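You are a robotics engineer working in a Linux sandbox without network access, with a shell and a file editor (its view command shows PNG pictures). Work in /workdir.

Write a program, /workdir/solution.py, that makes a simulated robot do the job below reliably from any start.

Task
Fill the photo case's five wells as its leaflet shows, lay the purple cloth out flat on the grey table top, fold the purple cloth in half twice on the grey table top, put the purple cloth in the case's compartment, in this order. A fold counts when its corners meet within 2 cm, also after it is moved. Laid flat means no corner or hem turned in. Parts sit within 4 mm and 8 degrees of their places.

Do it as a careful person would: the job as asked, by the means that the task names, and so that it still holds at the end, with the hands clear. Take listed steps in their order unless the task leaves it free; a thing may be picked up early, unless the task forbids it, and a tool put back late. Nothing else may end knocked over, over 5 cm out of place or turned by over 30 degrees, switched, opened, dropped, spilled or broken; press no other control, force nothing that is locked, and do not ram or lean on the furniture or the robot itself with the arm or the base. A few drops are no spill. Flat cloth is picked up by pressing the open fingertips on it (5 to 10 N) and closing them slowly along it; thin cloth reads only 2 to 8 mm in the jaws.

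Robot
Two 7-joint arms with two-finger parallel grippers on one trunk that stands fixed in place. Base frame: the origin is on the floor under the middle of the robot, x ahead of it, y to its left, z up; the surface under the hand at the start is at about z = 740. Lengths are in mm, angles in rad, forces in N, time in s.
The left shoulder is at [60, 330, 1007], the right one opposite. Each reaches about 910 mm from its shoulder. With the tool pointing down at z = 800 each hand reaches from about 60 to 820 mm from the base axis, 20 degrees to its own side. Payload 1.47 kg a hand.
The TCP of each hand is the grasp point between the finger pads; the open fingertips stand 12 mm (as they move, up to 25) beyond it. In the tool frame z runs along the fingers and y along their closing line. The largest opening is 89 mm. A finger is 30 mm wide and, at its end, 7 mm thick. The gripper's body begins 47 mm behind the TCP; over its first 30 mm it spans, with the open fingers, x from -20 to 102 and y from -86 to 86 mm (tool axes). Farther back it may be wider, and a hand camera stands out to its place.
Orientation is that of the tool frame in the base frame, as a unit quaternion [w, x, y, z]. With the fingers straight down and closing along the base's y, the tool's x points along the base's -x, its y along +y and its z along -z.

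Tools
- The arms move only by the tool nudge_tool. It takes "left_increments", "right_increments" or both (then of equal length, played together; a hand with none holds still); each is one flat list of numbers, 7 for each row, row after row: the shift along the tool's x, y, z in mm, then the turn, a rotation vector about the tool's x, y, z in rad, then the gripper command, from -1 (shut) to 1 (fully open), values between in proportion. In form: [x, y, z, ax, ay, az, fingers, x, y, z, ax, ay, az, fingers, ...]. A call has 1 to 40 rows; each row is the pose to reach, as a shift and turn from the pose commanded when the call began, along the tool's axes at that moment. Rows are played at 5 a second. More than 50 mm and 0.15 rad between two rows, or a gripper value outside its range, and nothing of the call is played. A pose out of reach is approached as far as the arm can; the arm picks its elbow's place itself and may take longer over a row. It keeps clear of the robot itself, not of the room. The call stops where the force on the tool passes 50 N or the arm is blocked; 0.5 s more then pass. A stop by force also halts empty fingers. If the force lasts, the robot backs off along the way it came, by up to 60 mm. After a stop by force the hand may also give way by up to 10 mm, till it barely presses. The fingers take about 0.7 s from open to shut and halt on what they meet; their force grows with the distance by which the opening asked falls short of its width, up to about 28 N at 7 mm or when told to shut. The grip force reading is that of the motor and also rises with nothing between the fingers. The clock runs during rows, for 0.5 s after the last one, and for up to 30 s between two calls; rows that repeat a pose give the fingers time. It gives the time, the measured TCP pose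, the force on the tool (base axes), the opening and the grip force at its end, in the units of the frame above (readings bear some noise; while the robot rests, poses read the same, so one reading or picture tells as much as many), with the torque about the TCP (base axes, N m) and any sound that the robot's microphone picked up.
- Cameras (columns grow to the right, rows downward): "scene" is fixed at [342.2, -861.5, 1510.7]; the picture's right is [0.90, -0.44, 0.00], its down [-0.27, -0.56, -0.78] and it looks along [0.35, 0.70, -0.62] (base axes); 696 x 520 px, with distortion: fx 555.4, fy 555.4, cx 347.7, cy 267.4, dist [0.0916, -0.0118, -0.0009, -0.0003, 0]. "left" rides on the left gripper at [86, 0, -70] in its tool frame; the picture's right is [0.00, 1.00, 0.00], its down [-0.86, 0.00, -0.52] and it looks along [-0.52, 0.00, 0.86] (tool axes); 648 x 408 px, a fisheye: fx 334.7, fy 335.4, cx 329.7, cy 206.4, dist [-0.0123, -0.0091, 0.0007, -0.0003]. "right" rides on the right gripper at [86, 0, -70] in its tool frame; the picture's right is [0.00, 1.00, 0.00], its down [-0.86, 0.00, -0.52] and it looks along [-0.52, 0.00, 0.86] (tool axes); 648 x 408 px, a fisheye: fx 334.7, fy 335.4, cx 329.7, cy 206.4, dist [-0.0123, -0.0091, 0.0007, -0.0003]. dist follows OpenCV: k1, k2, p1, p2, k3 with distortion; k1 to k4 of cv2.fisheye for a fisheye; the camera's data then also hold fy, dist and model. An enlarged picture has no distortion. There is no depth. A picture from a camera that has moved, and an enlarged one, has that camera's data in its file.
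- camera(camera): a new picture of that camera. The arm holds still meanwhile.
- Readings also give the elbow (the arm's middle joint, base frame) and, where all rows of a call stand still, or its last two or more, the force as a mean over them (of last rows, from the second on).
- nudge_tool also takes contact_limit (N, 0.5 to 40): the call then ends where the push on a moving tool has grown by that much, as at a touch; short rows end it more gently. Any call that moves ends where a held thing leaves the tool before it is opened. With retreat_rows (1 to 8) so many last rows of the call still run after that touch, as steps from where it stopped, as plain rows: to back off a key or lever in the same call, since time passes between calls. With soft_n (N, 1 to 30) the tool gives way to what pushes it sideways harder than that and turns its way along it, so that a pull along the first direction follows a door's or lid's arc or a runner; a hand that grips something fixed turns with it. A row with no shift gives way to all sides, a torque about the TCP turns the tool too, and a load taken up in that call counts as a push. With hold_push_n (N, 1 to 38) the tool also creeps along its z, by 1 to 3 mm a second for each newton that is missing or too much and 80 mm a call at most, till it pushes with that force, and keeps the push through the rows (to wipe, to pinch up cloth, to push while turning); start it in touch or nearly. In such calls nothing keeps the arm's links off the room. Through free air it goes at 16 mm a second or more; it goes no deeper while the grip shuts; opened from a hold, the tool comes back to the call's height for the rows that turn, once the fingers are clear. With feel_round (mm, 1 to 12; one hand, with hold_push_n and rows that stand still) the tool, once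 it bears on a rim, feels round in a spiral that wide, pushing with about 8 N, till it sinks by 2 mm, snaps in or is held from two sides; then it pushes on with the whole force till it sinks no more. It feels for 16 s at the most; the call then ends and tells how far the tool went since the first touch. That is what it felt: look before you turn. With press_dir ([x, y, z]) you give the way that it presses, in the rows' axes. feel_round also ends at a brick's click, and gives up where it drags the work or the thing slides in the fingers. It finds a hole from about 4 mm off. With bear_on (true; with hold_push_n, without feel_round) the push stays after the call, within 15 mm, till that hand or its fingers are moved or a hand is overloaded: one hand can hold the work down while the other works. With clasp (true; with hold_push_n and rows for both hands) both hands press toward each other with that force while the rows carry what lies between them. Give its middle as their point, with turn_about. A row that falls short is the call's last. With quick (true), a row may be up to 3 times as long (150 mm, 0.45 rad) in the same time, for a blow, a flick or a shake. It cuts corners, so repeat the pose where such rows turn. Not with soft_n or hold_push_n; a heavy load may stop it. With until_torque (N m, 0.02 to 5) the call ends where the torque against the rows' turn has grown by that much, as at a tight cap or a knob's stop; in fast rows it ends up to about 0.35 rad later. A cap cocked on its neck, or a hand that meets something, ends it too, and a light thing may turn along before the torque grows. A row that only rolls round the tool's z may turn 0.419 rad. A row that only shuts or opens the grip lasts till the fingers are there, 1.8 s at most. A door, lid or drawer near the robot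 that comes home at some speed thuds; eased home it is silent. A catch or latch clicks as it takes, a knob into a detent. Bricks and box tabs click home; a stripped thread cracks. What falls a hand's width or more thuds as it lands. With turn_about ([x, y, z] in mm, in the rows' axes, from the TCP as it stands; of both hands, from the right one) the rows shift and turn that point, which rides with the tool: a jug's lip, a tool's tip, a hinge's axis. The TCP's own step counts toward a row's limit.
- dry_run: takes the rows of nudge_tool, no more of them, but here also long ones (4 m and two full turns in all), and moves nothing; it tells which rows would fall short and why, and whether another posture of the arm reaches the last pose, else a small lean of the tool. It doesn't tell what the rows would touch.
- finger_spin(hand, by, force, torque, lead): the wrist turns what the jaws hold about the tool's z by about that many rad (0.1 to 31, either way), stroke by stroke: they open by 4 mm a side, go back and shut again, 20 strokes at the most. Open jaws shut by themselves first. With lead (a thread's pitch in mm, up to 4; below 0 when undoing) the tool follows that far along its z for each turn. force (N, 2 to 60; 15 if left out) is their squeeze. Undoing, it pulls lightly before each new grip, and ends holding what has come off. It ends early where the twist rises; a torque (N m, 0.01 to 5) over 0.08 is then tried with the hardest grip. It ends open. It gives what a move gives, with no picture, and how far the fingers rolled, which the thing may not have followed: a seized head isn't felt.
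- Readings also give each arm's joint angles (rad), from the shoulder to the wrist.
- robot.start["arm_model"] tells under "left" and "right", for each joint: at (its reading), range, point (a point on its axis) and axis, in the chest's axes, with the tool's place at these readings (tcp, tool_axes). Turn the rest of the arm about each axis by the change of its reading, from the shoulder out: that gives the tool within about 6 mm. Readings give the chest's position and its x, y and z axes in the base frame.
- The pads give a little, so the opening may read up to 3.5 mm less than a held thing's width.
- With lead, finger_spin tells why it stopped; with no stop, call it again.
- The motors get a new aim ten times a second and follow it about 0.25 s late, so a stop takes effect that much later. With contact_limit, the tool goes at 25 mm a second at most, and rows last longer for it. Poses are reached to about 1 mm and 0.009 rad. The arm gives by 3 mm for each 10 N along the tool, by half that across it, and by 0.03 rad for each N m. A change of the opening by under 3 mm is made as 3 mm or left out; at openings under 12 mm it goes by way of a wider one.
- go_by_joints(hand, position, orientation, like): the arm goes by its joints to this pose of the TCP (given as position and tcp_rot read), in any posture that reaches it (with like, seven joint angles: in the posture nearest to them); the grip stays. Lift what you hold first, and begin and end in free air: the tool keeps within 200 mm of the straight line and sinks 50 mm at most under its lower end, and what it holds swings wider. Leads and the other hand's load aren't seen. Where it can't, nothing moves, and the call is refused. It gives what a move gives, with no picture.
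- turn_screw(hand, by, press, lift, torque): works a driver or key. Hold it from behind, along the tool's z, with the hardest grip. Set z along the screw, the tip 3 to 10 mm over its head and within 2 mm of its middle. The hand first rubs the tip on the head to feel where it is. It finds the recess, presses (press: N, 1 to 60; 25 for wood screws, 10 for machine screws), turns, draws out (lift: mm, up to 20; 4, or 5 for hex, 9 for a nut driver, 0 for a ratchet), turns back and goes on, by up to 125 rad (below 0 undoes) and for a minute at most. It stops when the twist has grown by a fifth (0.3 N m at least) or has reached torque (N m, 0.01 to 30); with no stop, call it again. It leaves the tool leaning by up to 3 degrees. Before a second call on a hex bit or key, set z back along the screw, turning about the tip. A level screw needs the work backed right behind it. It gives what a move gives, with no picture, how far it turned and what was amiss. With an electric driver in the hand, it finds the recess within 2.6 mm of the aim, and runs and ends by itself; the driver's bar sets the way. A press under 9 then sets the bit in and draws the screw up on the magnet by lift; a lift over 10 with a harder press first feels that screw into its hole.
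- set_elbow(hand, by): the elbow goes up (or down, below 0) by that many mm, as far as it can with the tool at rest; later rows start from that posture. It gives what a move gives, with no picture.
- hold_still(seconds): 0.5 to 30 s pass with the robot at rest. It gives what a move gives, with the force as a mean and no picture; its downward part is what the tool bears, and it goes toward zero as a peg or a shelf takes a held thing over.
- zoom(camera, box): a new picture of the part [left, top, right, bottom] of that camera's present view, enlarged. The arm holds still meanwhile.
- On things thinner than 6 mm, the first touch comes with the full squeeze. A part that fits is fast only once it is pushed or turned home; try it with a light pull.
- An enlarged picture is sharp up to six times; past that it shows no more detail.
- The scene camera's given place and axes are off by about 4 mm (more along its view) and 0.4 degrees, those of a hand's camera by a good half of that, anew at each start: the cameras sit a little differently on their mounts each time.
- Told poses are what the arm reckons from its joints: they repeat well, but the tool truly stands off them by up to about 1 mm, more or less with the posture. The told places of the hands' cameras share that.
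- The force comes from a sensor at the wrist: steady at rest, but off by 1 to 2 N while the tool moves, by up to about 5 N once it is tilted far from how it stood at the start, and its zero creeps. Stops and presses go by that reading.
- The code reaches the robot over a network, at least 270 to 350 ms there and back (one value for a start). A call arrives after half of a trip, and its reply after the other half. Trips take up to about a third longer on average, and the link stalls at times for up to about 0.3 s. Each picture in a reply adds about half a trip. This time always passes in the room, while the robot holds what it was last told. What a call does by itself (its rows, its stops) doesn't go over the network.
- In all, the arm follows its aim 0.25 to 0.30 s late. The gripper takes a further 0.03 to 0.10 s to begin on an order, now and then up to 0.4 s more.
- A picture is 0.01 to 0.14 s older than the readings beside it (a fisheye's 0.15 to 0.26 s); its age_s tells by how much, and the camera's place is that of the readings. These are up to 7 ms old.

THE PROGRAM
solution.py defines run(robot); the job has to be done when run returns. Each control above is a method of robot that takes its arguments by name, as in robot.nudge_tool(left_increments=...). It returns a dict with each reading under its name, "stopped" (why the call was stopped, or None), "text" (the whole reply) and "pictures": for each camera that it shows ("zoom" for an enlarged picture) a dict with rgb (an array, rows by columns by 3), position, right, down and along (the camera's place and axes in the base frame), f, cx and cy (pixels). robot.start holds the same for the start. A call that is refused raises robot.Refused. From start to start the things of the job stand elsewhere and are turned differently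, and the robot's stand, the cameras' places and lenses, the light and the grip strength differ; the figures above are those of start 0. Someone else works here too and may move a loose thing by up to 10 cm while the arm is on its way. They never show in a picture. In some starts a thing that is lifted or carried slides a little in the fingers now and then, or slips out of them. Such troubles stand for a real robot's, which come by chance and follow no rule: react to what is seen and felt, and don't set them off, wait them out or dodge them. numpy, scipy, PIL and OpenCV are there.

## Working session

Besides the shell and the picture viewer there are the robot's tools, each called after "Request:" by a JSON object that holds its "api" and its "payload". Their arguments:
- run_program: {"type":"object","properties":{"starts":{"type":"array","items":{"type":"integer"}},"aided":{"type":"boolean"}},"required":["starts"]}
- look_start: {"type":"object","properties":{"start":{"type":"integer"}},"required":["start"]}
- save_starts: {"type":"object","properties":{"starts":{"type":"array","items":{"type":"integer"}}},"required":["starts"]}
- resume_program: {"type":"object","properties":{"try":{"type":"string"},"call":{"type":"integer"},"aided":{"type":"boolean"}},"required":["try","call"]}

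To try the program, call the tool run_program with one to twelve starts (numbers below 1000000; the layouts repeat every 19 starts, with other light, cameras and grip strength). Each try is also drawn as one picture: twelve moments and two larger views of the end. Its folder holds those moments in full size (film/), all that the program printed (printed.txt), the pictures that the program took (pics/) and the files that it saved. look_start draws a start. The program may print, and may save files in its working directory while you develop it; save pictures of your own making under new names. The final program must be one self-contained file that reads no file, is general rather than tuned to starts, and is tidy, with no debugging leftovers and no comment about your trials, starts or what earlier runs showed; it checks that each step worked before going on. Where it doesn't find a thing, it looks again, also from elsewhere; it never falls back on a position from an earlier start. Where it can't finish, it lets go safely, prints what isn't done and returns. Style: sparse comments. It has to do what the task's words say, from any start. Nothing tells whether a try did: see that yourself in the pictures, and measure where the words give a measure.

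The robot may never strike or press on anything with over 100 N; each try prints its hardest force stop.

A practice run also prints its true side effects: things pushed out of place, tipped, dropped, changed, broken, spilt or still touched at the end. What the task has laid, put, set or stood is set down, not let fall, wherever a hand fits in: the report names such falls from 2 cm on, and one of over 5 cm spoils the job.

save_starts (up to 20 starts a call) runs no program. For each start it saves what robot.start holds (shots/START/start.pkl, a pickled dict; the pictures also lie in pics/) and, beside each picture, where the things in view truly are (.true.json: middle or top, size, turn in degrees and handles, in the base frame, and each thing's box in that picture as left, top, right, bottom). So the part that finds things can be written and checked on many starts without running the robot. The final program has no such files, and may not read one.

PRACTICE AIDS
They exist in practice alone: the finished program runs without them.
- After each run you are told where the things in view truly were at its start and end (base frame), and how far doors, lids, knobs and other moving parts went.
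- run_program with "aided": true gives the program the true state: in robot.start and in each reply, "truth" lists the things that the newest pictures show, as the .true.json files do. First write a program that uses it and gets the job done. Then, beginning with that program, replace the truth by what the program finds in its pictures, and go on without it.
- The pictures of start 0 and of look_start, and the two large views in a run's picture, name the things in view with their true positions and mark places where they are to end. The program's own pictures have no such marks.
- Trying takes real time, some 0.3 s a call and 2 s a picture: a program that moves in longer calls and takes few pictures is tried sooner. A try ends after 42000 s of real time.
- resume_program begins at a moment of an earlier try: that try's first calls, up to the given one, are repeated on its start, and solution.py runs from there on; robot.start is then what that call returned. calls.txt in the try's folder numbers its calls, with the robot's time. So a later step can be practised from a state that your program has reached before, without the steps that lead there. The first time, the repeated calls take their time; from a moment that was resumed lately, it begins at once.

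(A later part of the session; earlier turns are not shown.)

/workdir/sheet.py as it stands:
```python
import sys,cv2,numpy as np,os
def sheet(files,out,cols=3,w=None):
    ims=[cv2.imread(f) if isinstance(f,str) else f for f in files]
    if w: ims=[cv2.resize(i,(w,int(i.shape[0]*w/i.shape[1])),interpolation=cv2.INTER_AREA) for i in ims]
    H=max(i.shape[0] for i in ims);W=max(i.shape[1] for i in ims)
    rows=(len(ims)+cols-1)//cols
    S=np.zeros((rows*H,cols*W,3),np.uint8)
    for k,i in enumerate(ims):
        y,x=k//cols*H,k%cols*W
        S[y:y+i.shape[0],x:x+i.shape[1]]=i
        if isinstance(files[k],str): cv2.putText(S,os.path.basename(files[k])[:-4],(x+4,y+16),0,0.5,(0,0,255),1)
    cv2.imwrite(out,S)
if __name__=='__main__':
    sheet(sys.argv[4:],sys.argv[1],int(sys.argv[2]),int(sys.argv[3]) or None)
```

```bash
cd /workdir; python3 story.py '063*' | cut -c1-900; grep -n "PHASE\|scooped\|tidy\|stow\|match\|REP\|pinched\|crease" runs/063_start139/log.txt | tail -50 | cut -c1-200
```

```text
== runs/063_start139
6/0m  26 | 23/6m s0°(307) 74 | 38/11m s165°(257) 74 | 53/15m s90°(311) 94 z22,0,0,0 469,410 | 62/16m i 98 z9,0,0,0 477,400 | 77/20m s180°(300) 90 z9,0,11,15 433,381 | 92/24m s0°(279) 98 z11,2,31,0 462,406 | 101/25m i 97 z11,3,26,0 469,401 | 119/28m s90° 101 z12,0,0,0 484,471 | 122/28m  101 z12,0,0,0 484,471 | 134/29m d 101 z10,0,0,0 479,484 | 177/33m iiiiii 102 z10,0,0,0 475,482 | 194/36m F1 51 pairs[3, 14] | 215/43m F25.6[2.5,4.7]206[2.5,2.8] 26 max32 | 224/43m T78 26 max32 | 235/44m STOW 25 max32 | 249/44m STOW 25 max32 | 262/45m STOW 25 max32 | 277/46m STOW 25 max32 | 289/46m STOW 25 max32 | 304/47m STOW 25 max32 | STOPPED CAP
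== runs/063_start140
6/0m  22 | 23/7m s0°(219) 56 | 39/11m s180°(151) 65 | 50/14m s0° 65 | 65/17m s0°(174) 69 | 81/22m s180°(310) 91 z0,0,17,20 443,380 | 96/26m s0°(291) 97 z0,0,0,0 484,395 | 105/28m i 96 z0,1,0,0 479,388 | 120/32m s180°(315) 90 z-5,3,14,19 450,349 | 135/36m s0°(271) 96 z-36,-2,22,0 456,465 | 150/39m s180°(265) 99 z0,0,18,1 461,464 | 159/40m i 101 z0,0,18,1 461,471 | 173/43m s0° 102 z3,0,13,0 475,479 | 177/44m  102 z3,0,13,0 475,479 | 188/44m d 101 z1,0,10,0 484,470 | 233/48m iiiiii 102 z4,0,8,0 485,478 | STOPPED CAP
== runs/063_start141
6/0m  23 | 23/8m s0°(291) 77 | 43/12m s90°(262) 91 z3,0,0,0 451,421 | 61/15m s0°!slip 90 z0,0,0,1 437,428 | 80/19m s180°(296) 100 z0,0,-2,0 487,445 | 89/19m i 100 z0,0,0,0 485,446 | 103/23m s90° 98 z0,0,0,0 479,439 | 118/24m i 99 z0,0,0,0 484,436 | 137/28m s0°(292) 97 z0,0,0,0 481,440 | 151/32m s0° 100 z0,0,0,0 485,479 | 154/32m  100 z0,0,0,0 485,479 | 186/35m diiii 100 z0,0,0,0 478,472 | 201/38m F1 50 pairs[2, 5] | 223/45m F24.4[3.1,4.0]214[2.7,4.0] 26 max17 | 237/46m T60[0.0] 25 max17 | 257/47m STOW[0.0] 25 max17 | 278/49m STOW[0.0] 25 max16 | 292/49m STOW 25 max16 | STOPPED CAP
== runs/063_start142
7/0m  22 | 23/7m s0°(194) 57 | 39/12m s165°(190) 80 | 55/15m s0°(244) 96 z0,0,0,0 477,400 | 64/16m i 98 z0,0,0,0 481,389 | 79/20m s165° 100 z0,0,-1,0 483,420 | 89/21m i 98 z0,1,-24,-38 472,402 | 105/25m s0°(261) 102 z0,0,0,0 490,482 | 108/25m  103 z0,0,0,0 490,482 | 121/26m d 102 z0,0,0,0 483,488 | 153/29m iiii 102 z0,0,0,0 473,480 | 167/32m F1 51 pairs[2, 3] | 191/38m F24.9[0.0,4.3]179 46 max340 | 211/42m AGAINd165°(305) 45 | 229/47m s0°(306) 61 | STOPPED CAP
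== runs/063_start143
6/0m  20 | 24/8m s180°(151) 30 | 40/14m s0°(155) 74 | 56/18m s180°(296) 91 z0,2,0,1 455,438 | 71/21m s0°(302) 101 z0,0,0,0 482,470 | 74/21m  101 z0,0,0,0 482,470 | 105/24m diiii 102 z0,0,0,0 482,470 | 120/27m F1 52 pairs[5, 9] | 143/33m F24.0[12.8,4.0]134[12.8,4.0] 31 max131 | 161/35m T60[2.3] 31 max132 | 181/39m AGAIN 30 | 197/46m s0°(100) 36 | STOPPED CAP
== runs/063_start144
6/0m  25 | 23/6m s0°(308) 80 | 38/10m s180° 100 z0,0,0,0 484,467 | 41/10m  100 z0,0,0,0 484,467 | 53/11m d 102 z0,0,0,0 479,489 | 84/14m iiii 102 z1,0,0,0 475,483 | 100/17m F1 51 pairs[6, 6] | 122/24m F22.7[2.7,2.7]112[2.7,2.7] 26 max30 | 128/24m T60 26 max30 | 139/25m STOW 25 max30 | 153/25m STOW 25 max30 | 166/26m STOW 25 max30 | 178/26m STOW 25 max30 | 192/27m STOW 25 max30 | 205/27m STOW 25 max30 | 227/31m AGAIN 27 | 245/36m s180°(345) 32 | 261/41m s0°(270) 73 | 276/47m s105°(291) 84 | STOPPED CAP
== runs/063_start145
6/0m  22 | 23/7m s0°(279) 86 z0,0,0,0 448,421 | 38/10m s180° 102 z0,0,0,0 484,468 | 41/10m  102 z0,0,0,0 484,468 | 52/11m d 104 z0,0,0,0 480,485 | 83/14m iiii 103 z0,0,0,0 479,477 | 99/17m F1 52 pairs[2, 4] | 120/23m F24.3[3.2,4.3]111[3.2,4.3] 26 max15 | 135/25m T60[3.2] 26 max16 | 155/28m STOW[3.2] 26 max12 | SUCCESS | 176/34m AGAIN 33 | 194/39m s90°(293) 50 | 215/45m s300°(298) 44 | STOPPED CAP
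== runs/063_start146
6/0m  22 | 22/7m s345°(310) 72 | 39/12m s165°(245) 83 | 54/16m s345°(278) 92 z0,0,1,21 479,432 | 70/20m s165° 101 z0,0,0,0 485,479 | 73/20m  101 z0,0,0,0 485,479 | 86/21m d 101 z0,-1,0,0 479,490 | 112/23m xiii 102 z0,0,1,0 474,484 | 126/26m F1 51 pairs[3, 8] | 148/33m F26.5[11.9,3.2]139[12.4,3.2] 28 max98 | 162/34m T60[0.0] 28 max98 | 179/39m AGAIN 37 | 196/43m s105°(256) 50 | 217/48m s330°(288) 80 | STOPPED CAP
== runs/063_start147
6/0m  22 | 25/8m s0°(164) 58 | 41/12m s165°(295) 88 z0,2,0,0 407,444 | 56/16m s300° 100 z0,0,0,0 478,449 | 72/20m xs165° 101 z0,0,0,-3 480,478 | 75/20m  101 z0,0,0,-3 480,478 | 101/22m dxiii 103 z0,0,0,-2 475,479 | 116/26m F1 52 pairs[7, 12] | 139/32m F23.2[8.8,3.2]129[8.8,2.8] 26 max27 | 156/34m T60[3.2] 26 max26 | 174/36m STOW[3.2] 26 max14 | SUCCESS | 194/41m AGAIN 34 | 210/46m s165°(423) 36 | STOPPED CAP
== runs/063_start148
6/0m  27 | 25/7m s345°(226) 68 | 45/12m s165°!RE(270) 91 z11,0,4,0 437,448 | 61/15m s345° 103 z0,0,9,0 476,477 | 64/15m  103 z0,0,9,0 476,477 | 76/16m d 104 z0,0,9,0 473,489 | 108/19m iiii 104 z0,0,5,0 472,475 | 123/23m F1 52 pairs[3, 3] | 143/29m F24.7[3.7,4.3]134[3.1,4.3] 27 max16 | 158/31m T60[3.1] 26 max17 | 178/33m STOW[3.1] 26 max10 | SUCCESS | 198/38m AGAIN 34 | 215/42m s165°(322) 51 | 234/48m s165°(320) 54 | STOPPED CAP
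== runs/063_start149
6/0m  20 | 22/7m s0°(203) 58 | 38/11m s180°(190) 57 | 53/17m s0°(171) 67 | 68/22m s0°(250) 74 | 84/26m s180°(291) 87 z0,0,-9,7 473,417 | 101/30m s0°(297) 99 z0,0,6,8 481,458 | 110/31m i 100 z0,0,6,5 483,467 | 113/31m  100 z0,0,6,5 483,467 | 144/33m diiii 100 z0,0,5,5 476,466 | 158/37m F1 50 pairs[2, 7] | 181/43m F24.7[3.2,2.5]171[3.2,2.5] 26 max25 | 195/44m T60[0.0] 26 max25 | 211/45m STOW[0.0] 25 max25 | 232/47m STOW[0.0] 25 max25 | 255/48m STOW[0.0] 25 max25 | 276/49m STOW[0.0] 25 max25 | STOPPED CAP
== runs/063_start150
6/0m  22 | 22/6m s0°(150) 53 | 39/11m s105°(195) 76 | 55/15m s0°(300) 88 z0,0,0,0 405,446 | 72/18m s180° 102 z0,0,0,5 478,479 | 76/18m  102 z0,0,0,5 478,479 | 108/20m diiii 95 z0,-21,-31,4 462,464 | 124/24m s0° 100 z7,0,0,3 474,472 | 141/28m s180° 102 z5,0,0,3 481,476 | 155/32m F1 52 pairs[4, 12] | 178/38m F24.0[1.9,3.5]168[1.9,3.5] 29 max142 | 195/40m T78[1.9] 29 max137 | 212/45m AGAIN 52 | STOPPED CAP
17:  pinched [1.9, 2.5]
46:  pinched [5.3, 2.8]
75:  pinched [1.9, 2.5]
122:  pinched [7.1, 2.5]
151:  pinched [1.9, 2.5]
204:  pinched [12.1, 1.9]
236:  match 0 654
332:PHASE fold the cloth
339:  match 0 773
342:  pinched [2.5, 1.9]
359:  REP fwd [-5.0, 12.0, -0.0, -7.0] lat [168.0, -167.0, -171.0, 169.0] z [0.0, 8.0, 2.0, 2.0]
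363:PHASE fold the cloth again
368:  match 4 931
371:  crease 5.6
378:  pinched [2.5, 4.7] 206
392:  REP fwd [-12.0, 7.0, 10.0, -5.0] lat [-5.0, 17.0, -2.0, -11.0] z [3.0, 0.0, 3.0, 10.0]
394:  tidy 78 102.7 30
399:  match 116 842
406:  REP fwd [-12.0, 7.0, 10.0, -5.0] lat [-5.0, 17.0, -2.0, -11.0] z [3.0, 0.0, 3.0, 10.0]
409:PHASE put the cloth in the compartment
414:  stow 0.4 right -73 [[507.0, 22.0, 767.0], [597.0, -127.0, 829.0], [551.0, -303.0, 781.0]] [40, 40, 40, 40, 40, 40, 40, 40, 40, 40, 40]
418:  match 93 884
425:  REP fwd [-12.0, 7.0, 10.0, -5.0] lat [-5.0, 17.0, -2.0, -11.0] z [3.0, 0.0, 3.0, 10.0]
433:PHASE put the cloth in the compartment
438:  stow 0.4 right -73 [[507.0, 23.0, 767.0], [597.0, -127.0, 829.0], [551.0, -303.0, 781.0]] [40, 40, 40, 40, 40, 40, 40, 40, 40, 40, 40]
442:  match 111 908
449:  REP fwd [-12.0, 7.0, 10.0, -5.0] lat [-5.0, 17.0, -2.0, -11.0] z [3.0, 0.0, 3.0, 10.0]
457:PHASE put the cloth in the compartment
462:  stow 0.4 right -73 [[507.0, 23.0, 767.0], [597.0, -127.0, 829.0], [551.0, -302.0, 781.0]] [40, 40, 40, 40, 40, 40, 40, 40, 40, 40, 40]
466:  match 106 845
472:  REP fwd [-12.0, 7.0, 10.0, -5.0] lat [-5.0, 17.0, -2.0, -11.0] z [3.0, 0.0, 3.0, 10.0]
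480:PHASE put the cloth in the compartment
485:  stow 0.4 right -73 [[507.0, 23.0, 767.0], [597.0, -127.0, 829.0], [551.0, -302.0, 781.0]] [40, 40, 40, 40, 40, 40, 40, 40, 40, 40, 40]
490:  match 109 897
497:  REP fwd [-12.0, 7.0, 10.0, -5.0] lat [-5.0, 17.0, -2.0, -11.0] z [3.0, 0.0, 3.0, 10.0]
505:PHASE put the cloth in the compartment
510:  stow 0.4 right -73 [[507.0, 23.0, 767.0], [598.0, -127.0, 829.0], [552.0, -302.0, 781.0]] [40, 40, 40, 40, 40, 40, 40, 40, 40, 40, 40]
513:  match 107 854
519:  REP fwd [-12.0, 7.0, 10.0, -5.0] lat [-5.0, 17.0, -2.0, -11.0] z [3.0, 0.0, 3.0, 10.0]
527:PHASE put the cloth in the compartment
532:  stow 0.4 right -73 [[507.0, 23.0, 767.0], [597.0, -126.0, 829.0], [552.0, -301.0, 781.0]] [40, 40, 40, 40, 40, 40, 40, 40, 40, 40, 40]
537:  match 108 920
544:  REP fwd [-12.0, 7.0, 10.0, -5.0] lat [-5.0, 17.0, -2.0, -11.0] z [3.0, 0.0, 3.0, 10.0]
552:PHASE again
557:  pinched [2.8]
```

```bash
cd /workdir; sed -n 392,420p runs/063_start139/log.txt | cut -c1-220; grep -n "match\|stow\|scooped" runs/063_start144/log.txt runs/063_start141/log.txt runs/063_start149/log.txt | cut -c1-160 | tail -60; cat show.py
```

```text
  REP fwd [-12.0, 7.0, 10.0, -5.0] lat [-5.0, 17.0, -2.0, -11.0] z [3.0, 0.0, 3.0, 10.0]
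[216] zoom {camera: left, box: [254.0, 208.0, 332.0, 286.0]} real=1.8/2600
  tidy 78 102.7 30
[217] set_elbow {hand: right, by: 10.590859864180231} real=2.0/2603 t=601.3 R[369.8,-430.0,1032.1] F[0.2,-0.7,-0.5] w32.5 q[0.1,-0.6,-0.3,2.3,-0.2,1.3,-2.2]
[218] {left: 20, right: 20} real=4.3/2608 t=606.6 L[398.8,290.7,1079.3] F[0.0,0.3,-0.3] w88.7 q[0.3,-0.6,-0.1,2.3,-0.1,1.2,0.5] R[443.9,-199.7,921.5] F[-0.4,-0.6,-0.6] w35.3 q[-0.1,-0.2,0.2,2.4,0.5,0.9,0.5]
[219] {left: 17, right: 17} real=3.3/2611 t=610.9 L[369.5,429.4,1031.9] F[-0.2,0.3,-0.4] w88.7 q[0.1,-0.6,-0.3,2.3,-0.2,1.3,0.4] R[502.3,-18.4,833.5] F[-0.4,-0.8,-0.6] w38.4 q[0.1,0.4,0.3,2.2,1.1,0.6,2.5]
[220] camera {camera: right} real=1.2/2612
  match 116 842
[221] {left: 20, right: 20} real=4.6/2618 t=616.9 L[405.6,253.2,1091.1] F[-0.5,0.3,-0.4] w88.7 q[0.3,-0.6,-0.0,2.3,-0.1,1.2,0.5] R[429.8,-247.8,944.1] F[-0.1,-0.5,-0.6] w38.4 q[-0.1,-0.3,0.2,2.4,0.4,1.0,-0.1]
[222] {left: 17, right: 17} real=4.1/2622 t=621.1 L[433.8,113.3,1139.6] F[0.1,0.3,-0.5] w88.7 q[0.3,-0.5,0.2,2.1,-0.2,1.1,0.6] R[371.5,-429.6,1032.1] F[-0.1,-0.4,-0.9] w38.4 q[0.1,-0.5,-0.3,2.3,-0.2,1.3,-2.2]
[223] camera {camera: left} real=1.2/2623
[224] zoom {camera: left, box: [240.0, 91.0, 420.0, 271.0]} real=1.3/2624
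survey [479.2, 111.9] 26.0 [([425.0, 5.0], 0.0), ([584.0, 54.0], 0.0), ([541.0, 218.0], 0.2), ([368.0, 173.0], 0.6)] [176, 166, 170, 178]
   true [[375, 172, 744], [401, 159, 741], [384, 151, 744], [371, 164, 751]] 0.27 758.0 d [29, 19, 20, 11, 23, 32]
  REP fwd [-12.0, 7.0, 10.0, -5.0] lat [-5.0, 17.0, -2.0, -11.0] z [3.0, 0.0, 3.0, 10.0]
[225] zoom {camera: left, box: [252.0, 208.0, 330.0, 286.0]} real=1.5/2626
  oblong [166.4, 169.7, 176.1, 178.0] 2.0 4.9968996 -6.5906997
PHASE put the cloth in the compartment
[226] {left: 9, right: 9} real=2.6/2629 t=626.1 L[370.4,430.2,1031.9] F[-0.1,0.3,-0.3] w88.7 q[0.1,-0.6,-0.3,2.3,-0.2,1.3,0.4] R[369.8,-430.4,1031.5] F[0.0,-0.9,-0.4] w38.4 q[0.1,-0.6,-0.3,2.3,-0.2,1.3,-2.2]
[227] {right: 7} real=1.9/2631 t=628.6 R[512.8,-255.5,1200.7] F[-0.1,-0.5,-0.2] w38.4 q[0.2,-0.0,-0.2,1.4,0.4,1.7,-1.6]
[228] camera {camera: right} real=1.0/2632
  room [651.5, -54.0] [511.7, -206.8] -10.3 [484.7, 59.3]
  stow 0.4 right -73 [[507.0, 22.0, 767.0], [597.0, -127.0, 829.0], [551.0, -303.0, 781.0]] [40, 40, 40, 40, 40, 40, 40, 40, 40, 40, 40]
[229] {left: 20, right: 20} real=5.8/2640 t=636.5 L[370.0,429.6,1031.6] F[-0.2,0.4,-0.4] w88.7 q[0.1,-0.6,-0.3,2.3,-0.2,1.3,0.2] R[516.8,-105.0,969.7] F[0.0,-0.8,-0.5] w38.4 q[0.3,0.1,-0.1,2.0,0.7,1.1,1.1]
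[230] {left: 13, right: 13} real=3.0/2643 t=640.0 L[370.5,430.3,1031.8] F[-0.2,0.4,-0.3] w88.7 q[0.2,-0.6,-0.4,2.3,-0.2,1.4,0.1] R[518.6,-14.2,831.8] F[-0.5,-1.1,-0.4] w38.4 q[0.4,0.5,-0.1,1.9,1.0,0.9,2.6]
[231] camera {camera: right} real=1.1/2645
  match 93 884
[232] {left: 20, right: 20} real=4.3/2649 t=646.0 L[407.9,218.1,1093.8] F[-0.3,0.5,-0.3] w88.7 q[0.3,-0.6,0.0,2.3,-0.1,1.2,0.4] R[433.2,-252.0,946.5] F[-0.3,-1.0,-0.2] w38.4 q[0.2,-0.2,-0.2,2.3,0.3,1.1,-0.0]
[233] {left: 16, right: 16} real=3.6/2653 t=650.0 L[438.1,59.2,1139.4] F[-0.2,0.3,-0.5] w88.7 q[0.3,-0.3,0.3,2.0,-0.2,1.1,0.7] R[370.0,-429.4,1031.8] F[-0.3,-0.4,-0.6] w38.4 q[0.4,-0.6,-0.5,2.3,-0.3,1.4,-2.1]
runs/063_start144/log.txt:79:  match 0 664
runs/063_start144/log.txt:157:  match 0 750
runs/063_start144/log.txt:186:  match 9 899
runs/063_start144/log.txt:216:  match 88 810
runs/063_start144/log.txt:230:  stow 0.1 right -67 [[497.0, 54.0, 767.0], [513.0, -96.0, 828.0], [576.0, -237.0, 781.0]] [40, 40, 40, 40, 40, 40, 40, 40, 40, 40
runs/063_start144/log.txt:234:  match 108 824
runs/063_start144/log.txt:254:  stow 0.1 right -67 [[497.0, 54.0, 767.0], [512.0, -97.0, 828.0], [574.0, -239.0, 781.0]] [40, 40, 40, 40, 40, 40, 40, 40, 40, 40
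runs/063_start144/log.txt:258:  match 104 847
runs/063_start144/log.txt:278:  stow 0.1 right -67 [[496.0, 55.0, 767.0], [512.0, -97.0, 828.0], [574.0, -238.0, 781.0]] [40, 40, 40, 40, 40, 40, 40, 40, 40, 40
runs/063_start144/log.txt:282:  match 131 795
runs/063_start144/log.txt:301:  stow 0.1 right -67 [[497.0, 55.0, 767.0], [512.0, -97.0, 828.0], [574.0, -239.0, 781.0]] [40, 40, 40, 40, 40, 40, 40, 40, 40, 40
runs/063_start144/log.txt:304:  match 143 805
runs/063_start144/log.txt:323:  stow 0.1 right -67 [[496.0, 55.0, 767.0], [511.0, -97.0, 828.0], [574.0, -239.0, 781.0]] [40, 40, 40, 40, 40, 40, 40, 40, 40, 40
runs/063_start144/log.txt:327:  match 101 854
runs/063_start144/log.txt:347:  stow 0.1 right -67 [[497.0, 55.0, 767.0], [512.0, -97.0, 828.0], [574.0, -239.0, 781.0]] [40, 40, 40, 40, 40, 40, 40, 40, 40, 40
runs/063_start144/log.txt:351:  match 146 810
runs/063_start141/log.txt:341:  match 0 726
runs/063_start141/log.txt:371:  match 18 955
runs/063_start141/log.txt:400:  match 19 760
runs/063_start141/log.txt:405:  scooped [0.0]
runs/063_start141/log.txt:423:  stow 1.0 right -48 [[534.0, 124.0, 767.0], [517.0, -65.0, 829.0], [503.0, -247.0, 781.0]] [40, 40, 40, 40, 40, 40, 40, 40, 40, 4
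runs/063_start141/log.txt:427:  match 12 759
runs/063_start141/log.txt:432:  scooped [0.0]
runs/063_start141/log.txt:457:  stow 1.0 right -48 [[539.0, 120.0, 767.0], [518.0, -69.0, 829.0], [504.0, -247.0, 781.0]] [40, 40, 40, 40, 40, 40, 40, 40, 40, 4
runs/063_start141/log.txt:460:  match 65 765
runs/063_start141/log.txt:465:  scooped [0.0]
runs/063_start141/log.txt:489:  stow 1.0 right -47 [[541.0, 117.0, 767.0], [518.0, -70.0, 829.0], [504.0, -247.0, 781.0]] [40, 40, 40, 40, 40, 40, 40, 40, 40, 4
runs/063_start141/log.txt:492:  match 82 781
runs/063_start141/log.txt:513:  stow 1.0 right -47 [[542.0, 118.0, 767.0], [518.0, -71.0, 829.0], [504.0, -248.0, 781.0]] [40, 40, 40, 40, 40, 40, 40, 40, 40, 4
runs/063_start149/log.txt:278:  match 0 717
runs/063_start149/log.txt:308:  match 11 953
runs/063_start149/log.txt:339:  match 15 750
runs/063_start149/log.txt:344:  scooped [0.0]
runs/063_start149/log.txt:361:  stow 1.1 right -49 [[553.0, 142.0, 767.0], [593.0, -3.0, 828.0], [551.0, -156.0, 781.0]] [40, 40, 40, 40, 40, 40, 40, 40, 40, 40
runs/063_start149/log.txt:364:  match 3 752
runs/063_start149/log.txt:369:  scooped [0.0]
runs/063_start149/log.txt:391:  stow 1.2 right -49 [[555.0, 140.0, 767.0], [593.0, -4.0, 828.0], [552.0, -155.0, 781.0]] [40, 40, 40, 40, 40, 40, 40, 40, 40, 40
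runs/063_start149/log.txt:395:  match 50 762
runs/063_start149/log.txt:400:  scooped [0.0]
runs/063_start149/log.txt:423:  stow 1.2 right -48 [[558.0, 137.0, 767.0], [593.0, -6.0, 828.0], [551.0, -156.0, 781.0]] [40, 40, 40, 40, 40, 40, 40, 40, 40, 40
runs/063_start149/log.txt:429:  match 48 754
runs/063_start149/log.txt:434:  scooped [0.0]
runs/063_start149/log.txt:457:  stow 1.2 right -48 [[561.0, 135.0, 767.0], [593.0, -8.0, 827.0], [552.0, -155.0, 781.0]] [40, 40, 40, 40, 40, 40, 40, 40, 40, 40
runs/063_start149/log.txt:461:  match 62 755
runs/063_start149/log.txt:466:  scooped [0.0]
"""show.py cols width RUN_start:n ..."""
import sys,pickle,cv2,numpy as np
from sheet import sheet
ims=[]
for a in sys.argv[3:]:
    r,n=a.split(':'); r,s=r.split('_'); q=pickle.load(open(f'runs/{int(r):03d}_start{s}/pk/{int(n):03d}.pkl','rb'))
    im=cv2.imdecode(q['rgb'],1)[:,:,::-1].copy(); cv2.putText(im,a,(5,24),0,.8,(0,0,255),2); ims.append(im)
sheet(ims,'v/a.png',int(sys.argv[1]),int(sys.argv[2]))
```

```bash
cd /workdir; grep -n "camera {camera: right}\|scooped" runs/063_start{141,149,145,148,144}/log.txt | tail -40 | cut -c1-120; sed -n 395,408p runs/063_start141/log.txt | cut -c1-220
```

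```text
runs/063_start148/log.txt:207:[118] camera {camera: right} real=1.3/1374
runs/063_start148/log.txt:241:[140] camera {camera: right} real=1.3/1760
runs/063_start148/log.txt:257:  scooped [3.1]
runs/063_start148/log.txt:276:[162] camera {camera: right} real=1.1/1876
runs/063_start148/log.txt:282:[166] camera {camera: right} real=1.5/1890
runs/063_start148/log.txt:288:  scooped [3.1]
runs/063_start148/log.txt:295:[175] camera {camera: right} real=1.1/2023
runs/063_start148/log.txt:297:[177] camera {camera: right} real=1.2/2027
runs/063_start148/log.txt:305:[182] camera {camera: right} real=1.1/2039
runs/063_start148/log.txt:360:[210] camera {camera: right} real=1.4/2568
runs/063_start148/log.txt:393:[229] camera {camera: right} real=1.3/2878
runs/063_start144/log.txt:3:[3] camera {camera: right} real=1.1/4
runs/063_start144/log.txt:34:[19] camera {camera: right} real=1.6/409
runs/063_start144/log.txt:61:[35] camera {camera: right} real=1.1/633
runs/063_start144/log.txt:86:[50] camera {camera: right} real=1.4/696
runs/063_start144/log.txt:156:[88] camera {camera: right} real=1.4/867
runs/063_start144/log.txt:170:[96] camera {camera: right} real=1.4/1058
runs/063_start144/log.txt:185:[105] camera {camera: right} real=1.1/1108
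runs/063_start144/log.txt:203:[117] camera {camera: right} real=1.1/1453
runs/063_start144/log.txt:228:[132] camera {camera: right} real=1.2/1484
runs/063_start144/log.txt:233:[135] camera {camera: right} real=1.0/1497
runs/063_start144/log.txt:245:[143] camera {camera: right} real=1.7/1516
runs/063_start144/log.txt:252:[146] camera {camera: right} real=1.1/1523
runs/063_start144/log.txt:257:[149] camera {camera: right} real=1.0/1535
runs/063_start144/log.txt:269:[157] camera {camera: right} real=1.0/1554
runs/063_start144/log.txt:276:[160] camera {camera: right} real=1.0/1561
runs/063_start144/log.txt:281:[163] camera {camera: right} real=1.0/1571
runs/063_start144/log.txt:292:[170] camera {camera: right} real=1.1/1585
runs/063_start144/log.txt:299:[173] camera {camera: right} real=1.1/1592
runs/063_start144/log.txt:303:[175] camera {camera: right} real=1.4/1600
runs/063_start144/log.txt:314:[182] camera {camera: right} real=1.1/1615
runs/063_start144/log.txt:321:[185] camera {camera: right} real=1.0/1622
runs/063_start144/log.txt:326:[188] camera {camera: right} real=1.1/1634
runs/063_start144/log.txt:338:[196] camera {camera: right} real=1.1/1652
runs/063_start144/log.txt:345:[199] camera {camera: right} real=1.5/1659
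runs/063_start144/log.txt:350:[202] camera {camera: right} real=1.1/1669
runs/063_start144/log.txt:361:[209] camera {camera: right} real=1.2/1684
runs/063_start144/log.txt:418:[240] camera {camera: right} real=1.4/2202
runs/063_start144/log.txt:449:[257] camera {camera: right} real=1.3/2499
runs/063_start144/log.txt:479:[273] camera {camera: right} real=1.3/2814
  REP fwd [-6.0, 6.0, 7.0, -7.0] lat [-3.0, 0.0, 6.0, -4.0] z [5.0, 6.0, 2.0, 0.0]
[224] zoom {camera: left, box: [216.0, 137.0, 292.0, 217.0]} real=1.4/2715
  tidy 60 71.4 0
[225] {left: 14, right: 14} real=4.7/2721 t=634.0 L[369.5,430.0,1031.4] F[0.1,-0.2,0.5] w88.8 q[0.1,-0.6,-0.3,2.3,-0.2,1.3,0.2] R[559.8,95.4,828.8] F[1.1,0.4,0.0] w38.4 q[0.2,1.0,0.6,1.1,0.2,1.2,2.8]
[226] camera {camera: right} real=1.1/2723
  match 19 760
[227] {right: 14, contact_limit: 5} real=6.4/2729 t=638.1 R[529.1,127.0,779.1] F[0.4,0.7,0.2] w38.4 q[0.2,1.1,0.6,1.2,0.2,1.1,2.8]
[228] {right: 2} real=6.4/2735 t=639.3 R[525.8,132.7,778.2] F[0.5,0.4,0.1] w38.4 q[0.2,1.1,0.5,1.2,0.2,1.1,2.8]
[229] {right: 4} real=10.1/2746 t=641.0 R[532.3,126.4,770.5] F[0.0,0.7,0.3] w16.0 q[0.2,1.1,0.5,1.2,0.2,1.1,2.8]
[230] {right: 3} real=8.8/2754 t=642.4 R[534.8,122.8,767.4] F[0.1,0.6,0.5] w0.0 q[0.2,1.1,0.5,1.2,0.2,1.1,2.8]
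  scooped [0.0]
[231] {right: 2} real=9.4/2764 t=643.6 R[525.4,133.3,778.8] F[0.5,0.7,0.1] w39.9 q[0.2,1.1,0.5,1.2,0.2,1.1,2.8]
[232] {right: 4} real=7.6/2771 t=645.3 R[536.3,121.1,843.0] F[0.5,0.8,0.1] w39.9 q[0.2,1.0,0.6,1.2,0.2,1.2,2.9]
[233] camera {camera: right} real=1.3/2773
```

```bash
cd /workdir; python3 show.py 3 560 63_141:226 63_141:233 63_148:166 63_139:231 63_144:135 63_141:222
```

```text
(no output)
```

View /workdir/v/a.png

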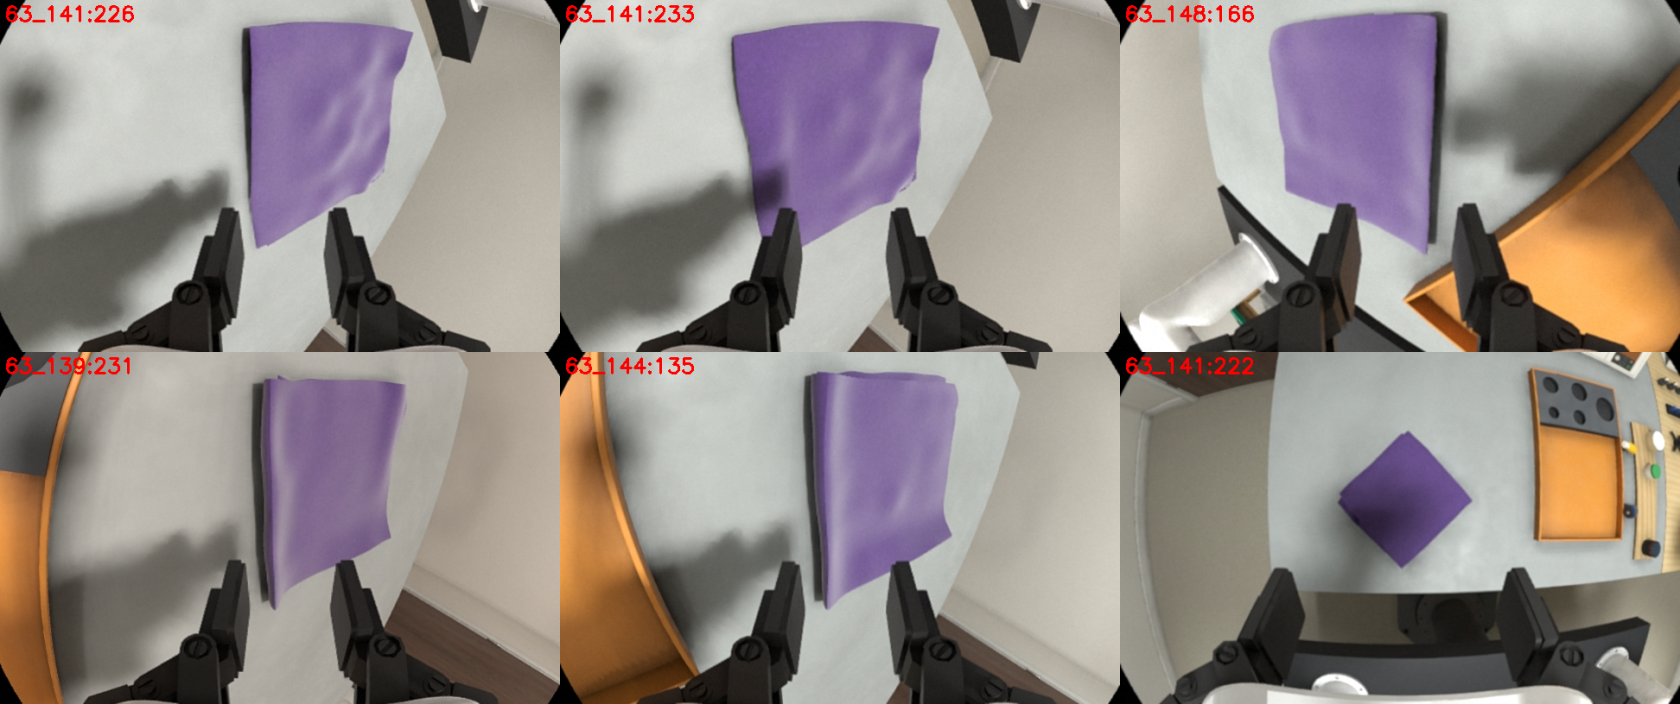

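```bash
cd /workdir; for s in 139 141 144 145 147 148 149; do echo == $s; grep "REP\|PHASE\|scooped" runs/063_start$s/log.txt | awk '!seen[$0]++' | cut -c1-130 | head -12; done; python3 story.py '055*' | grep -o "== .*\|F1[^|]*| [^|]*F2[^|]*|[^|]*|" | cut -c1-200
```

```text
== 139
PHASE fold the cloth
  REP fwd [-5.0, 12.0, -0.0, -7.0] lat [168.0, -167.0, -171.0, 169.0] z [0.0, 8.0, 2.0, 2.0]
PHASE fold the cloth again
  REP fwd [-12.0, 7.0, 10.0, -5.0] lat [-5.0, 17.0, -2.0, -11.0] z [3.0, 0.0, 3.0, 10.0]
PHASE put the cloth in the compartment
PHASE again
== 141
PHASE fold the cloth
  REP fwd [-0.0, -1.0, -2.0, 3.0] lat [-171.0, -170.0, 171.0, 169.0] z [0.0, 1.0, 0.0, 0.0]
PHASE fold the cloth again
  REP fwd [-6.0, 6.0, 7.0, -7.0] lat [-3.0, 0.0, 6.0, -4.0] z [5.0, 6.0, 2.0, 0.0]
  scooped [0.0]
  REP fwd [-6.0, 7.0, 7.0, -8.0] lat [-3.0, 1.0, 5.0, -3.0] z [6.0, 6.0, 2.0, 0.0]
PHASE put the cloth in the compartment
  REP fwd [-6.0, 7.0, 6.0, -8.0] lat [-3.0, 0.0, 6.0, -4.0] z [6.0, 6.0, 2.0, 0.0]
  REP fwd [-6.0, 7.0, 6.0, -7.0] lat [-4.0, 1.0, 6.0, -4.0] z [6.0, 6.0, 2.0, 0.0]
== 144
PHASE fold the cloth
  REP fwd [1.0, 4.0, -2.0, -3.0] lat [169.0, -170.0, -173.0, 173.0] z [0.0, 0.0, 0.0, 0.0]
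PHASE fold the cloth again
  REP fwd [-6.0, -6.0, 15.0, -3.0] lat [1.0, 13.0, -8.0, -6.0] z [0.0, 0.0, 0.0, 0.0]
PHASE put the cloth in the compartment
PHASE again
== 145
PHASE fold the cloth
  REP fwd [1.0, 2.0, -1.0, -1.0] lat [171.0, -169.0, -172.0, 170.0] z [0.0, 0.0, 0.0, 0.0]
PHASE fold the cloth again
  REP fwd [-4.0, -5.0, 7.0, 2.0] lat [0.0, 5.0, -4.0, -2.0] z [0.0, 0.0, 0.0, 2.0]
  scooped [3.2]
  REP fwd [-4.0, -4.0, 7.0, 2.0] lat [1.0, 6.0, -5.0, -1.0] z [0.0, 0.0, 0.0, 2.0]
PHASE put the cloth in the compartment
  REP fwd [-2.0, -3.0, 1.0, 3.0] lat [0.0, 6.0, -3.0, -3.0] z [6.0, 5.0, 5.0, 7.0]
PHASE again
== 147
PHASE fold the cloth
  REP fwd [-0.0, -2.0, 7.0, -5.0] lat [173.0, 166.0, -171.0, -169.0] z [0.0, 0.0, 3.0, 0.0]
PHASE fold the cloth again
  REP fwd [-3.0, -8.0, -2.0, 12.0] lat [2.0, 5.0, 4.0, -11.0] z [5.0, 4.0, 0.0, 0.0]
  scooped [3.2]
  REP fwd [-2.0, -7.0, -3.0, 12.0] lat [3.0, 5.0, 3.0, -12.0] z [4.0, 3.0, 0.0, 0.0]
PHASE put the cloth in the compartment
  REP fwd [3.0, -2.0, -2.0, 1.0] lat [1.0, 5.0, 3.0, -8.0] z [9.0, 8.0, 5.0, 5.0]
PHASE again
== 148
PHASE fold the cloth
  REP fwd [-0.0, 2.0, 0.0, -2.0] lat [169.0, 168.0, -169.0, -168.0] z [1.0, 0.0, 0.0, 0.0]
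PHASE fold the cloth again
  REP fwd [10.0, -4.0, -5.0, -1.0] lat [2.0, -7.0, 1.0, 4.0] z [0.0, 0.0, 0.0, 0.0]
  scooped [3.1]
  REP fwd [9.0, -5.0, -4.0, -0.0] lat [2.0, -7.0, 1.0, 4.0] z [0.0, 0.0, 0.0, 0.0]
PHASE put the cloth in the compartment
  REP fwd [1.0, -5.0, 0.0, 3.0] lat [-2.0, -3.0, 3.0, 3.0] z [5.0, 5.0, 5.0, 6.0]
PHASE again
== 149
PHASE fold the cloth
  REP fwd [-3.0, -1.0, 1.0, 2.0] lat [170.0, 168.0, -171.0, -168.0] z [0.0, 0.0, 0.0, 6.0]
PHASE fold the cloth again
  REP fwd [9.0, -11.0, -8.0, 10.0] lat [6.0, -6.0, -4.0, 3.0] z [0.0, 0.0, 0.0, 9.0]
  scooped [0.0]
  REP fwd [8.0, -11.0, -7.0, 11.0] lat [6.0, -6.0, -3.0, 2.0] z [0.0, 0.0, 0.0, 8.0]
PHASE put the cloth in the compartment
  REP fwd [8.0, -12.0, -7.0, 11.0] lat [7.0, -6.0, -4.0, 3.0] z [0.0, 0.0, 0.0, 8.0]
  REP fwd [8.0, -11.0, -7.0, 11.0] lat [6.0, -6.0, -3.0, 3.0] z [0.0, 0.0, 0.0, 8.0]
  REP fwd [8.0, -11.0, -7.0, 11.0] lat [7.0, -5.0, -4.0, 3.0] z [0.0, 0.0, 0.0, 8.0]
== runs/055_start123
F1 52 | 138/18m F29 13.2 2.8<102 2.8 18 False>14 14.0 2.8<113 2.8 17 False>9 14.0 11.6<124 11.6 35 False> 48 max339 | 158/22m AGAINd90°(313) 48 |
F1 52 | 315/52m F214 14.8 2.4<305 2.4 3 True>[2.4,3.6] 26 max33 | 333/54m STOW[2.8] 26 max17 |
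== runs/055_start124
F1 51 | 163/25m F29 15.5 13.2<153 13.2 17 True>[12.5,2.8] 30 max116 | 180/28m AGAIN 35 |
F1 51 | 326/58m F29 14.8 2.5<305 2.5 19 False>14 16.0 5.2<316 5.2 16 True>[5.2,2.0] 29 max96 | 343/61m AGAIN 39 |
== runs/055_start125
F1 50 pairs[6, 7] | 179/26m F214 15.7 2.3<170 2.3 9 True>[2.0,2.3] 26 max35 | 195/29m AGAIN 30 |
== runs/055_start127
F1 51 pairs[2, 3] | 111/14m F29 14.3 2.9<101 2.9 9 True>[2.9,3.5] 26 max50 | 129/15m STOW[3.3] 26 max43 |
F1 51 | 266/42m F214 12.3 2.0<230 2.0 45 False>9 12.8 2.0<241 2.0 44 False>9 13.2 2.0<252 2.0 55 False> 45 max342 | 286/45m AGAINd0°(309) 50 |
F1 51 | 403/64m F29 14.3 12.3<367 12.3 33 False>14 14.7 8.8<378 8.8 28 False>14 14.1 11.2<389 11.2 38 False> 47 max339 | 420/67m AGAINd0°(319) 89 z0,-1,1,7 438,427 |
== runs/055_start129
F1 51 | 247/40m F214 15.6 11.6<212 11.6 29 False>14 16.8 11.6<223 11.6 29 False>14 15.2 3.2<234 3.2 30 False> 47 max307 | 265/44m AGAINd0°(324) 50 |
F1 51 | 401/68m F2 47 max327 | 418/71m AGAINd0°(294) 46 |
== runs/055_start130
F1 51 | 160/20m F214 14.5 2.8<139 2.5 20 False>9 12.8 4.0<150 4.0 4 True>[4.0,4.0] 25 max20 | 178/22m STOW[3.2] 26 max24 |
F1 51 | 402/64m F214 14.0 4.8<392 4.8 8 True>[4.5,2.8] 26 max26 | 422/66m STOW[3.2] 26 max18 |
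== runs/055_start132
F1 50 pairs[2, 12] | 109/14m F214 14.1 2.7<100 2.7 4 True>[2.7,2.1] 25 max19 | 129/16m STOW[3.6] 26 max19 |
F1 50 | 279/39m F2 45 max348 | 298/43m AGAINd0°(302) 39 |
== runs/055_start133
F1 51 | 303/53m F29 14.7 2.1<268 2.1 24 False>!slip9 15.6 14.4<279 2.1 29 False>9 16.5 2.7<290 2.7 25 False> 48 max322 | 351/64m F214 14.7 2.7<316 2.7 27 False>9 14.4 2.7<327 2.7 27 False>9 15.9 2.7<3
== runs/055_start134
F1 50 pairs[4, 16] | 181/26m F214 15.6 1.9<145 1.9 40 False>14 13.2 1.9<156 1.9 30 False>9 14.8 1.9<167 1.9 30 False> 44 max314 | 198/29m AGAINd0°(313) 54 |
F1 50 pairs[14, 25] | 405/61m F29 12.4 1.9<373 1.9 12 False>14 12.4 1.9<384 1.9 13 False>9 13.9 2.9<395 2.9 16 True>[2.9,1.6] 26 max92 | 425/64m AGAIN 22 |
== runs/055_start136
F1 51 | 149/20m F214 15.0 3.1<139 3.1 7 True>[3.1,2.8] 26 max36 | 167/23m STOW[2.1] 26 max16 |
== runs/055_start137
F1 50 | 167/23m F2 49 max346 | 191/28m F2!slip14 15.8 14.8<181 3.2 3 True>[3.2,2.9] 25 max23 |
F1 50 | 361/60m F2 48 max340 | 379/63m F2 48 max340 |
== runs/055_start138
F1 50 pairs[5, 16] | 297/48m F2 48 max344 | 331/57m F214 15.2 4.4<310 3.2 18 False>9 16.3 3.2<321 3.2 6 True>[3.2,3.2] 25 max44 |
```

```bash
cd /workdir; cat v/x_bite.py | head -70; grep -n "def pinch_doubled" -A42 v/src_062/cloth.py; cat exp.py; cat v/queue
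```

```text
Spy.cap=68*60
VARS=dict(A=(48,16,13),B=(48,10,10),C=(43,0,10),D=(48,0,10))
def _bite(self,hand,opening):
    _,least,rise=VARS[self.var]; b=self.robot
    self.gather([hand],opening,least=least); w=hand.width; z=hand.pos[2]
    b.play({hand:[(hand.pos+rise*min(1,(k+1)/2)*UP,hand.rot,least if k<3 else 0) for k in range(7)]})
    say('  BITE',self.var,w,hand.width,hand.pos[2]-z)
Folder.bite=_bite
_pinch0=Folder.pinch
def _pinch(self,grasp,route,shape=None,double=False):
    global THIN_RIDGE
    if not double: return _pinch0(self,grasp,route,shape)
    THIN_RIDGE=0; b=self.robot
    if not _pinch0(self,grasp,route,shape,True): return False
    h=grasp.hands[0]; b.zoom(h,h.fingertips()-18*UP,55); say('  PIC',Spy.me.n); Spy.me.cloth()
    if self.real and h.width>2.45: return True
    self.unpinch(grasp,route,False); return False
Folder.pinch=_pinch
def _work(self):
    x=Spy.me; f=self.folder; f.chance=np.random.default_rng(x.no)
    self.room.survey(); self.done=1; self.packer.make_room()
    s=f.survey(); k=x.no
    while 1:
        s=self.lay_flat(s); say('PHASE fold the cloth'); f.fold(s,True); s=f.survey(745)
        while f.is_strip(s):
            f.var='ABCD'[k%4]; k+=1; f.W2=VARS[f.var][0]; f.real=time.time()-x.t0>52*60
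            say('PHASE fold the cloth again'); f.fold(s,False); s=f.survey(747)
            if s.share<0.33:
                f.is_packet(s); say('PHASE put'); f.stow(s); s=f.survey(754); say('SUCCESS',f.is_stowed(s)); return
            for _ in range(2):
                say('PHASE smooth'); ok=f.smooth_strip(s); s=f.survey(745)
                if not ok: say('NO SMOOTH')
                if not ok or f.is_strip(s): break
        say('PHASE again')
Job.work=_work
113:    def pinch_doubled(self, grasp, route, shape):
114-        """Raise the crease first: both layers then arch at the open edge, where the other hand takes them."""
115-        robot, (edge, crease) = self.robot, grasp.hands
116-        if not self.touch(grasp, route, shape, [crease]):
117-            return False
118-        self.gather([crease], grasp.opening)
119-        robot.move(crease, crease.pos + 45 * UP + 5 * unit(at(edge.pos - crease.pos, 0)), speed=60)
120-        for _ in range(3):
121-            say("  TUNNEL", crease.width, robot.zoom(edge, at(edge.fingertips(), TABLE_Z + 10), 60) and Spy.me.n)
122-            Spy.me.cloth()
123-            if not (holds_cloth(crease) and self.lower({edge: route[edge]})):
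124-                break
125-            self.bite(edge, grasp.opening)
126-            robot.follow(above({edge: route[edge]}, 45), speed=60)
127-            if self.holds_both(edge):
128-                return True
129-            self.unpinch({edge: route[edge]}, grasp.opening, True)
130-        self.unpinch({crease: route[crease]}, grasp.opening, True)
131-        return False
132-
133-    def unpinch(self, route, opening, smooth=False):
134-        self.robot.follow(above(route, 3), speed=25, settle=0, contact_limit=5)
135-        if smooth:
136-            self.robot.play({hand: [(hand.pos, hand.rot, width) for width in opening * ramp(np.arange(10), 3, 8)] for hand in route},
137-                            hold_push_n=PINCH_FORCE)
138-        self.release(list(route), opening)
139-
140-    def scoop(self, grasp, route, shape):
141-        """Slip the lower of the slanted fingers under the raised crease and shut the upper one on it."""
142-        robot = self.robot
143-
144-        def poses(lead, back=0):
145-            return {hand: [(position + (grasp.opening - 4) / 2 * upper_side(rot) + at(lead * heading(grasp.ahead), 0) - back * rot[:, 2],
146-                            rot, grasp.opening)] for hand, ((position, rot, _), *_) in route.items()}
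147-
148-        if self.approach({hand: path[0] for hand, path in poses(6, HOVER).items()}, shape):
149-            robot.follow(poses(6), speed=25, settle=0, contact_limit=5)
150-            if all(hand.pos[2] < path[0][0][2] + 8 for hand, path in poses(6).items()):
151-                robot.follow(poses(0), speed=25, settle=0)
152-                robot.grip(route, 16, rows=4, settle=0)
153-                robot.grip(route, 0, settle=2)
154-                say("  scooped", [hand.width for hand in route])
155-                if all(map(holds_cloth, route)):
exec(open('/workdir/dev.py').read())
def variant():
    L=open('/workdir/v/queue').read().split('\n'); open('/workdir/v/queue','w').write('\n'.join(L[1:])); say('VARIANT',L[0]); return eval(L[0])
def tcp(xy,h,rot,w=0): return at(xy,740+h+14*abs(rot[2,0]))-tip_length(w)*rot[:,2]
def pinch2(b,T,w,F=8,step=7):
    b.follow({h:[(tcp(p,70,R,w),R,w)] for h,(p,R) in T.items()},settle=0)
    b.follow({h:[(tcp(p,z,R,w),R,w) for z in (30,10,4,1,-1)] for h,(p,R) in T.items()},speed=150)
    b.play({h:[(h.pos,h.rot,o) for o in list(np.linspace(w,16,5))+[0,0]] for h in T},hold_push_n=F)
def closeup(b,h): return b.zoom(h,h.pos+25*h.rot[:,2],55)
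def overview(b,c,r=230):
    L,R=b.left,b.right; y=bearing(L.rot[:,1])-90; y=np.clip(round((y%360)/90)*90,90,270)
    p,Q=cam_pose(at(c-30*heading(y),1150),y,-15)
    b.follow({L:[(p,Q,89)],R:[([400,-230,950],tool_axes(bearing(R.rot[:,1])-90),None)]}); b.zoom(L,at(c,740),r); return b.api.cloth()

def draglay(b,hands,ends,rots,d,hang,extra,h1=4,speed=150,pics=()):
    """ends: xy of tips when laid"""
    prof=[(hang+extra,hang+20),(hang+extra-50,hang-25),(hang-30,hang-35),(0,h1)]
    P={h:[(tcp(ends[h]-d*s,z,rots[h]),rots[h],None) for s,z in prof] for h in hands}
    b.follow({h:[(h.pos+[0,0,hang+20],None,None),P[h][0]] for h in hands},speed=speed,settle=3); b.api.cloth()
    for h in pics: b.look(h)
    b.follow({h:P[h][1:] for h in hands},speed=speed,settle=0); b.api.cloth()
```

```bash
cd /workdir; python3 v/loops.py '063*' 6 330; cat v/loops.py
```

```text
import re,glob,sys,subprocess
A=[]
for d in sorted(glob.glob('runs/'+sys.argv[1])):
    r=d[5:8]; s=d.split('start')[-1]; T=open(d+'/log.txt').read()
    for m in re.finditer(r'  LOOP (\d+)',T):
        p=re.search(r'  pinched (\[.*?\]) (\d+)',T[m.end():])
        if p: A+=[f'{r}_{s}:{m[1]}',f'{r}_{s}:{p[2]}']
subprocess.run(['python3','show.py',sys.argv[2],sys.argv[3],*A])
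```

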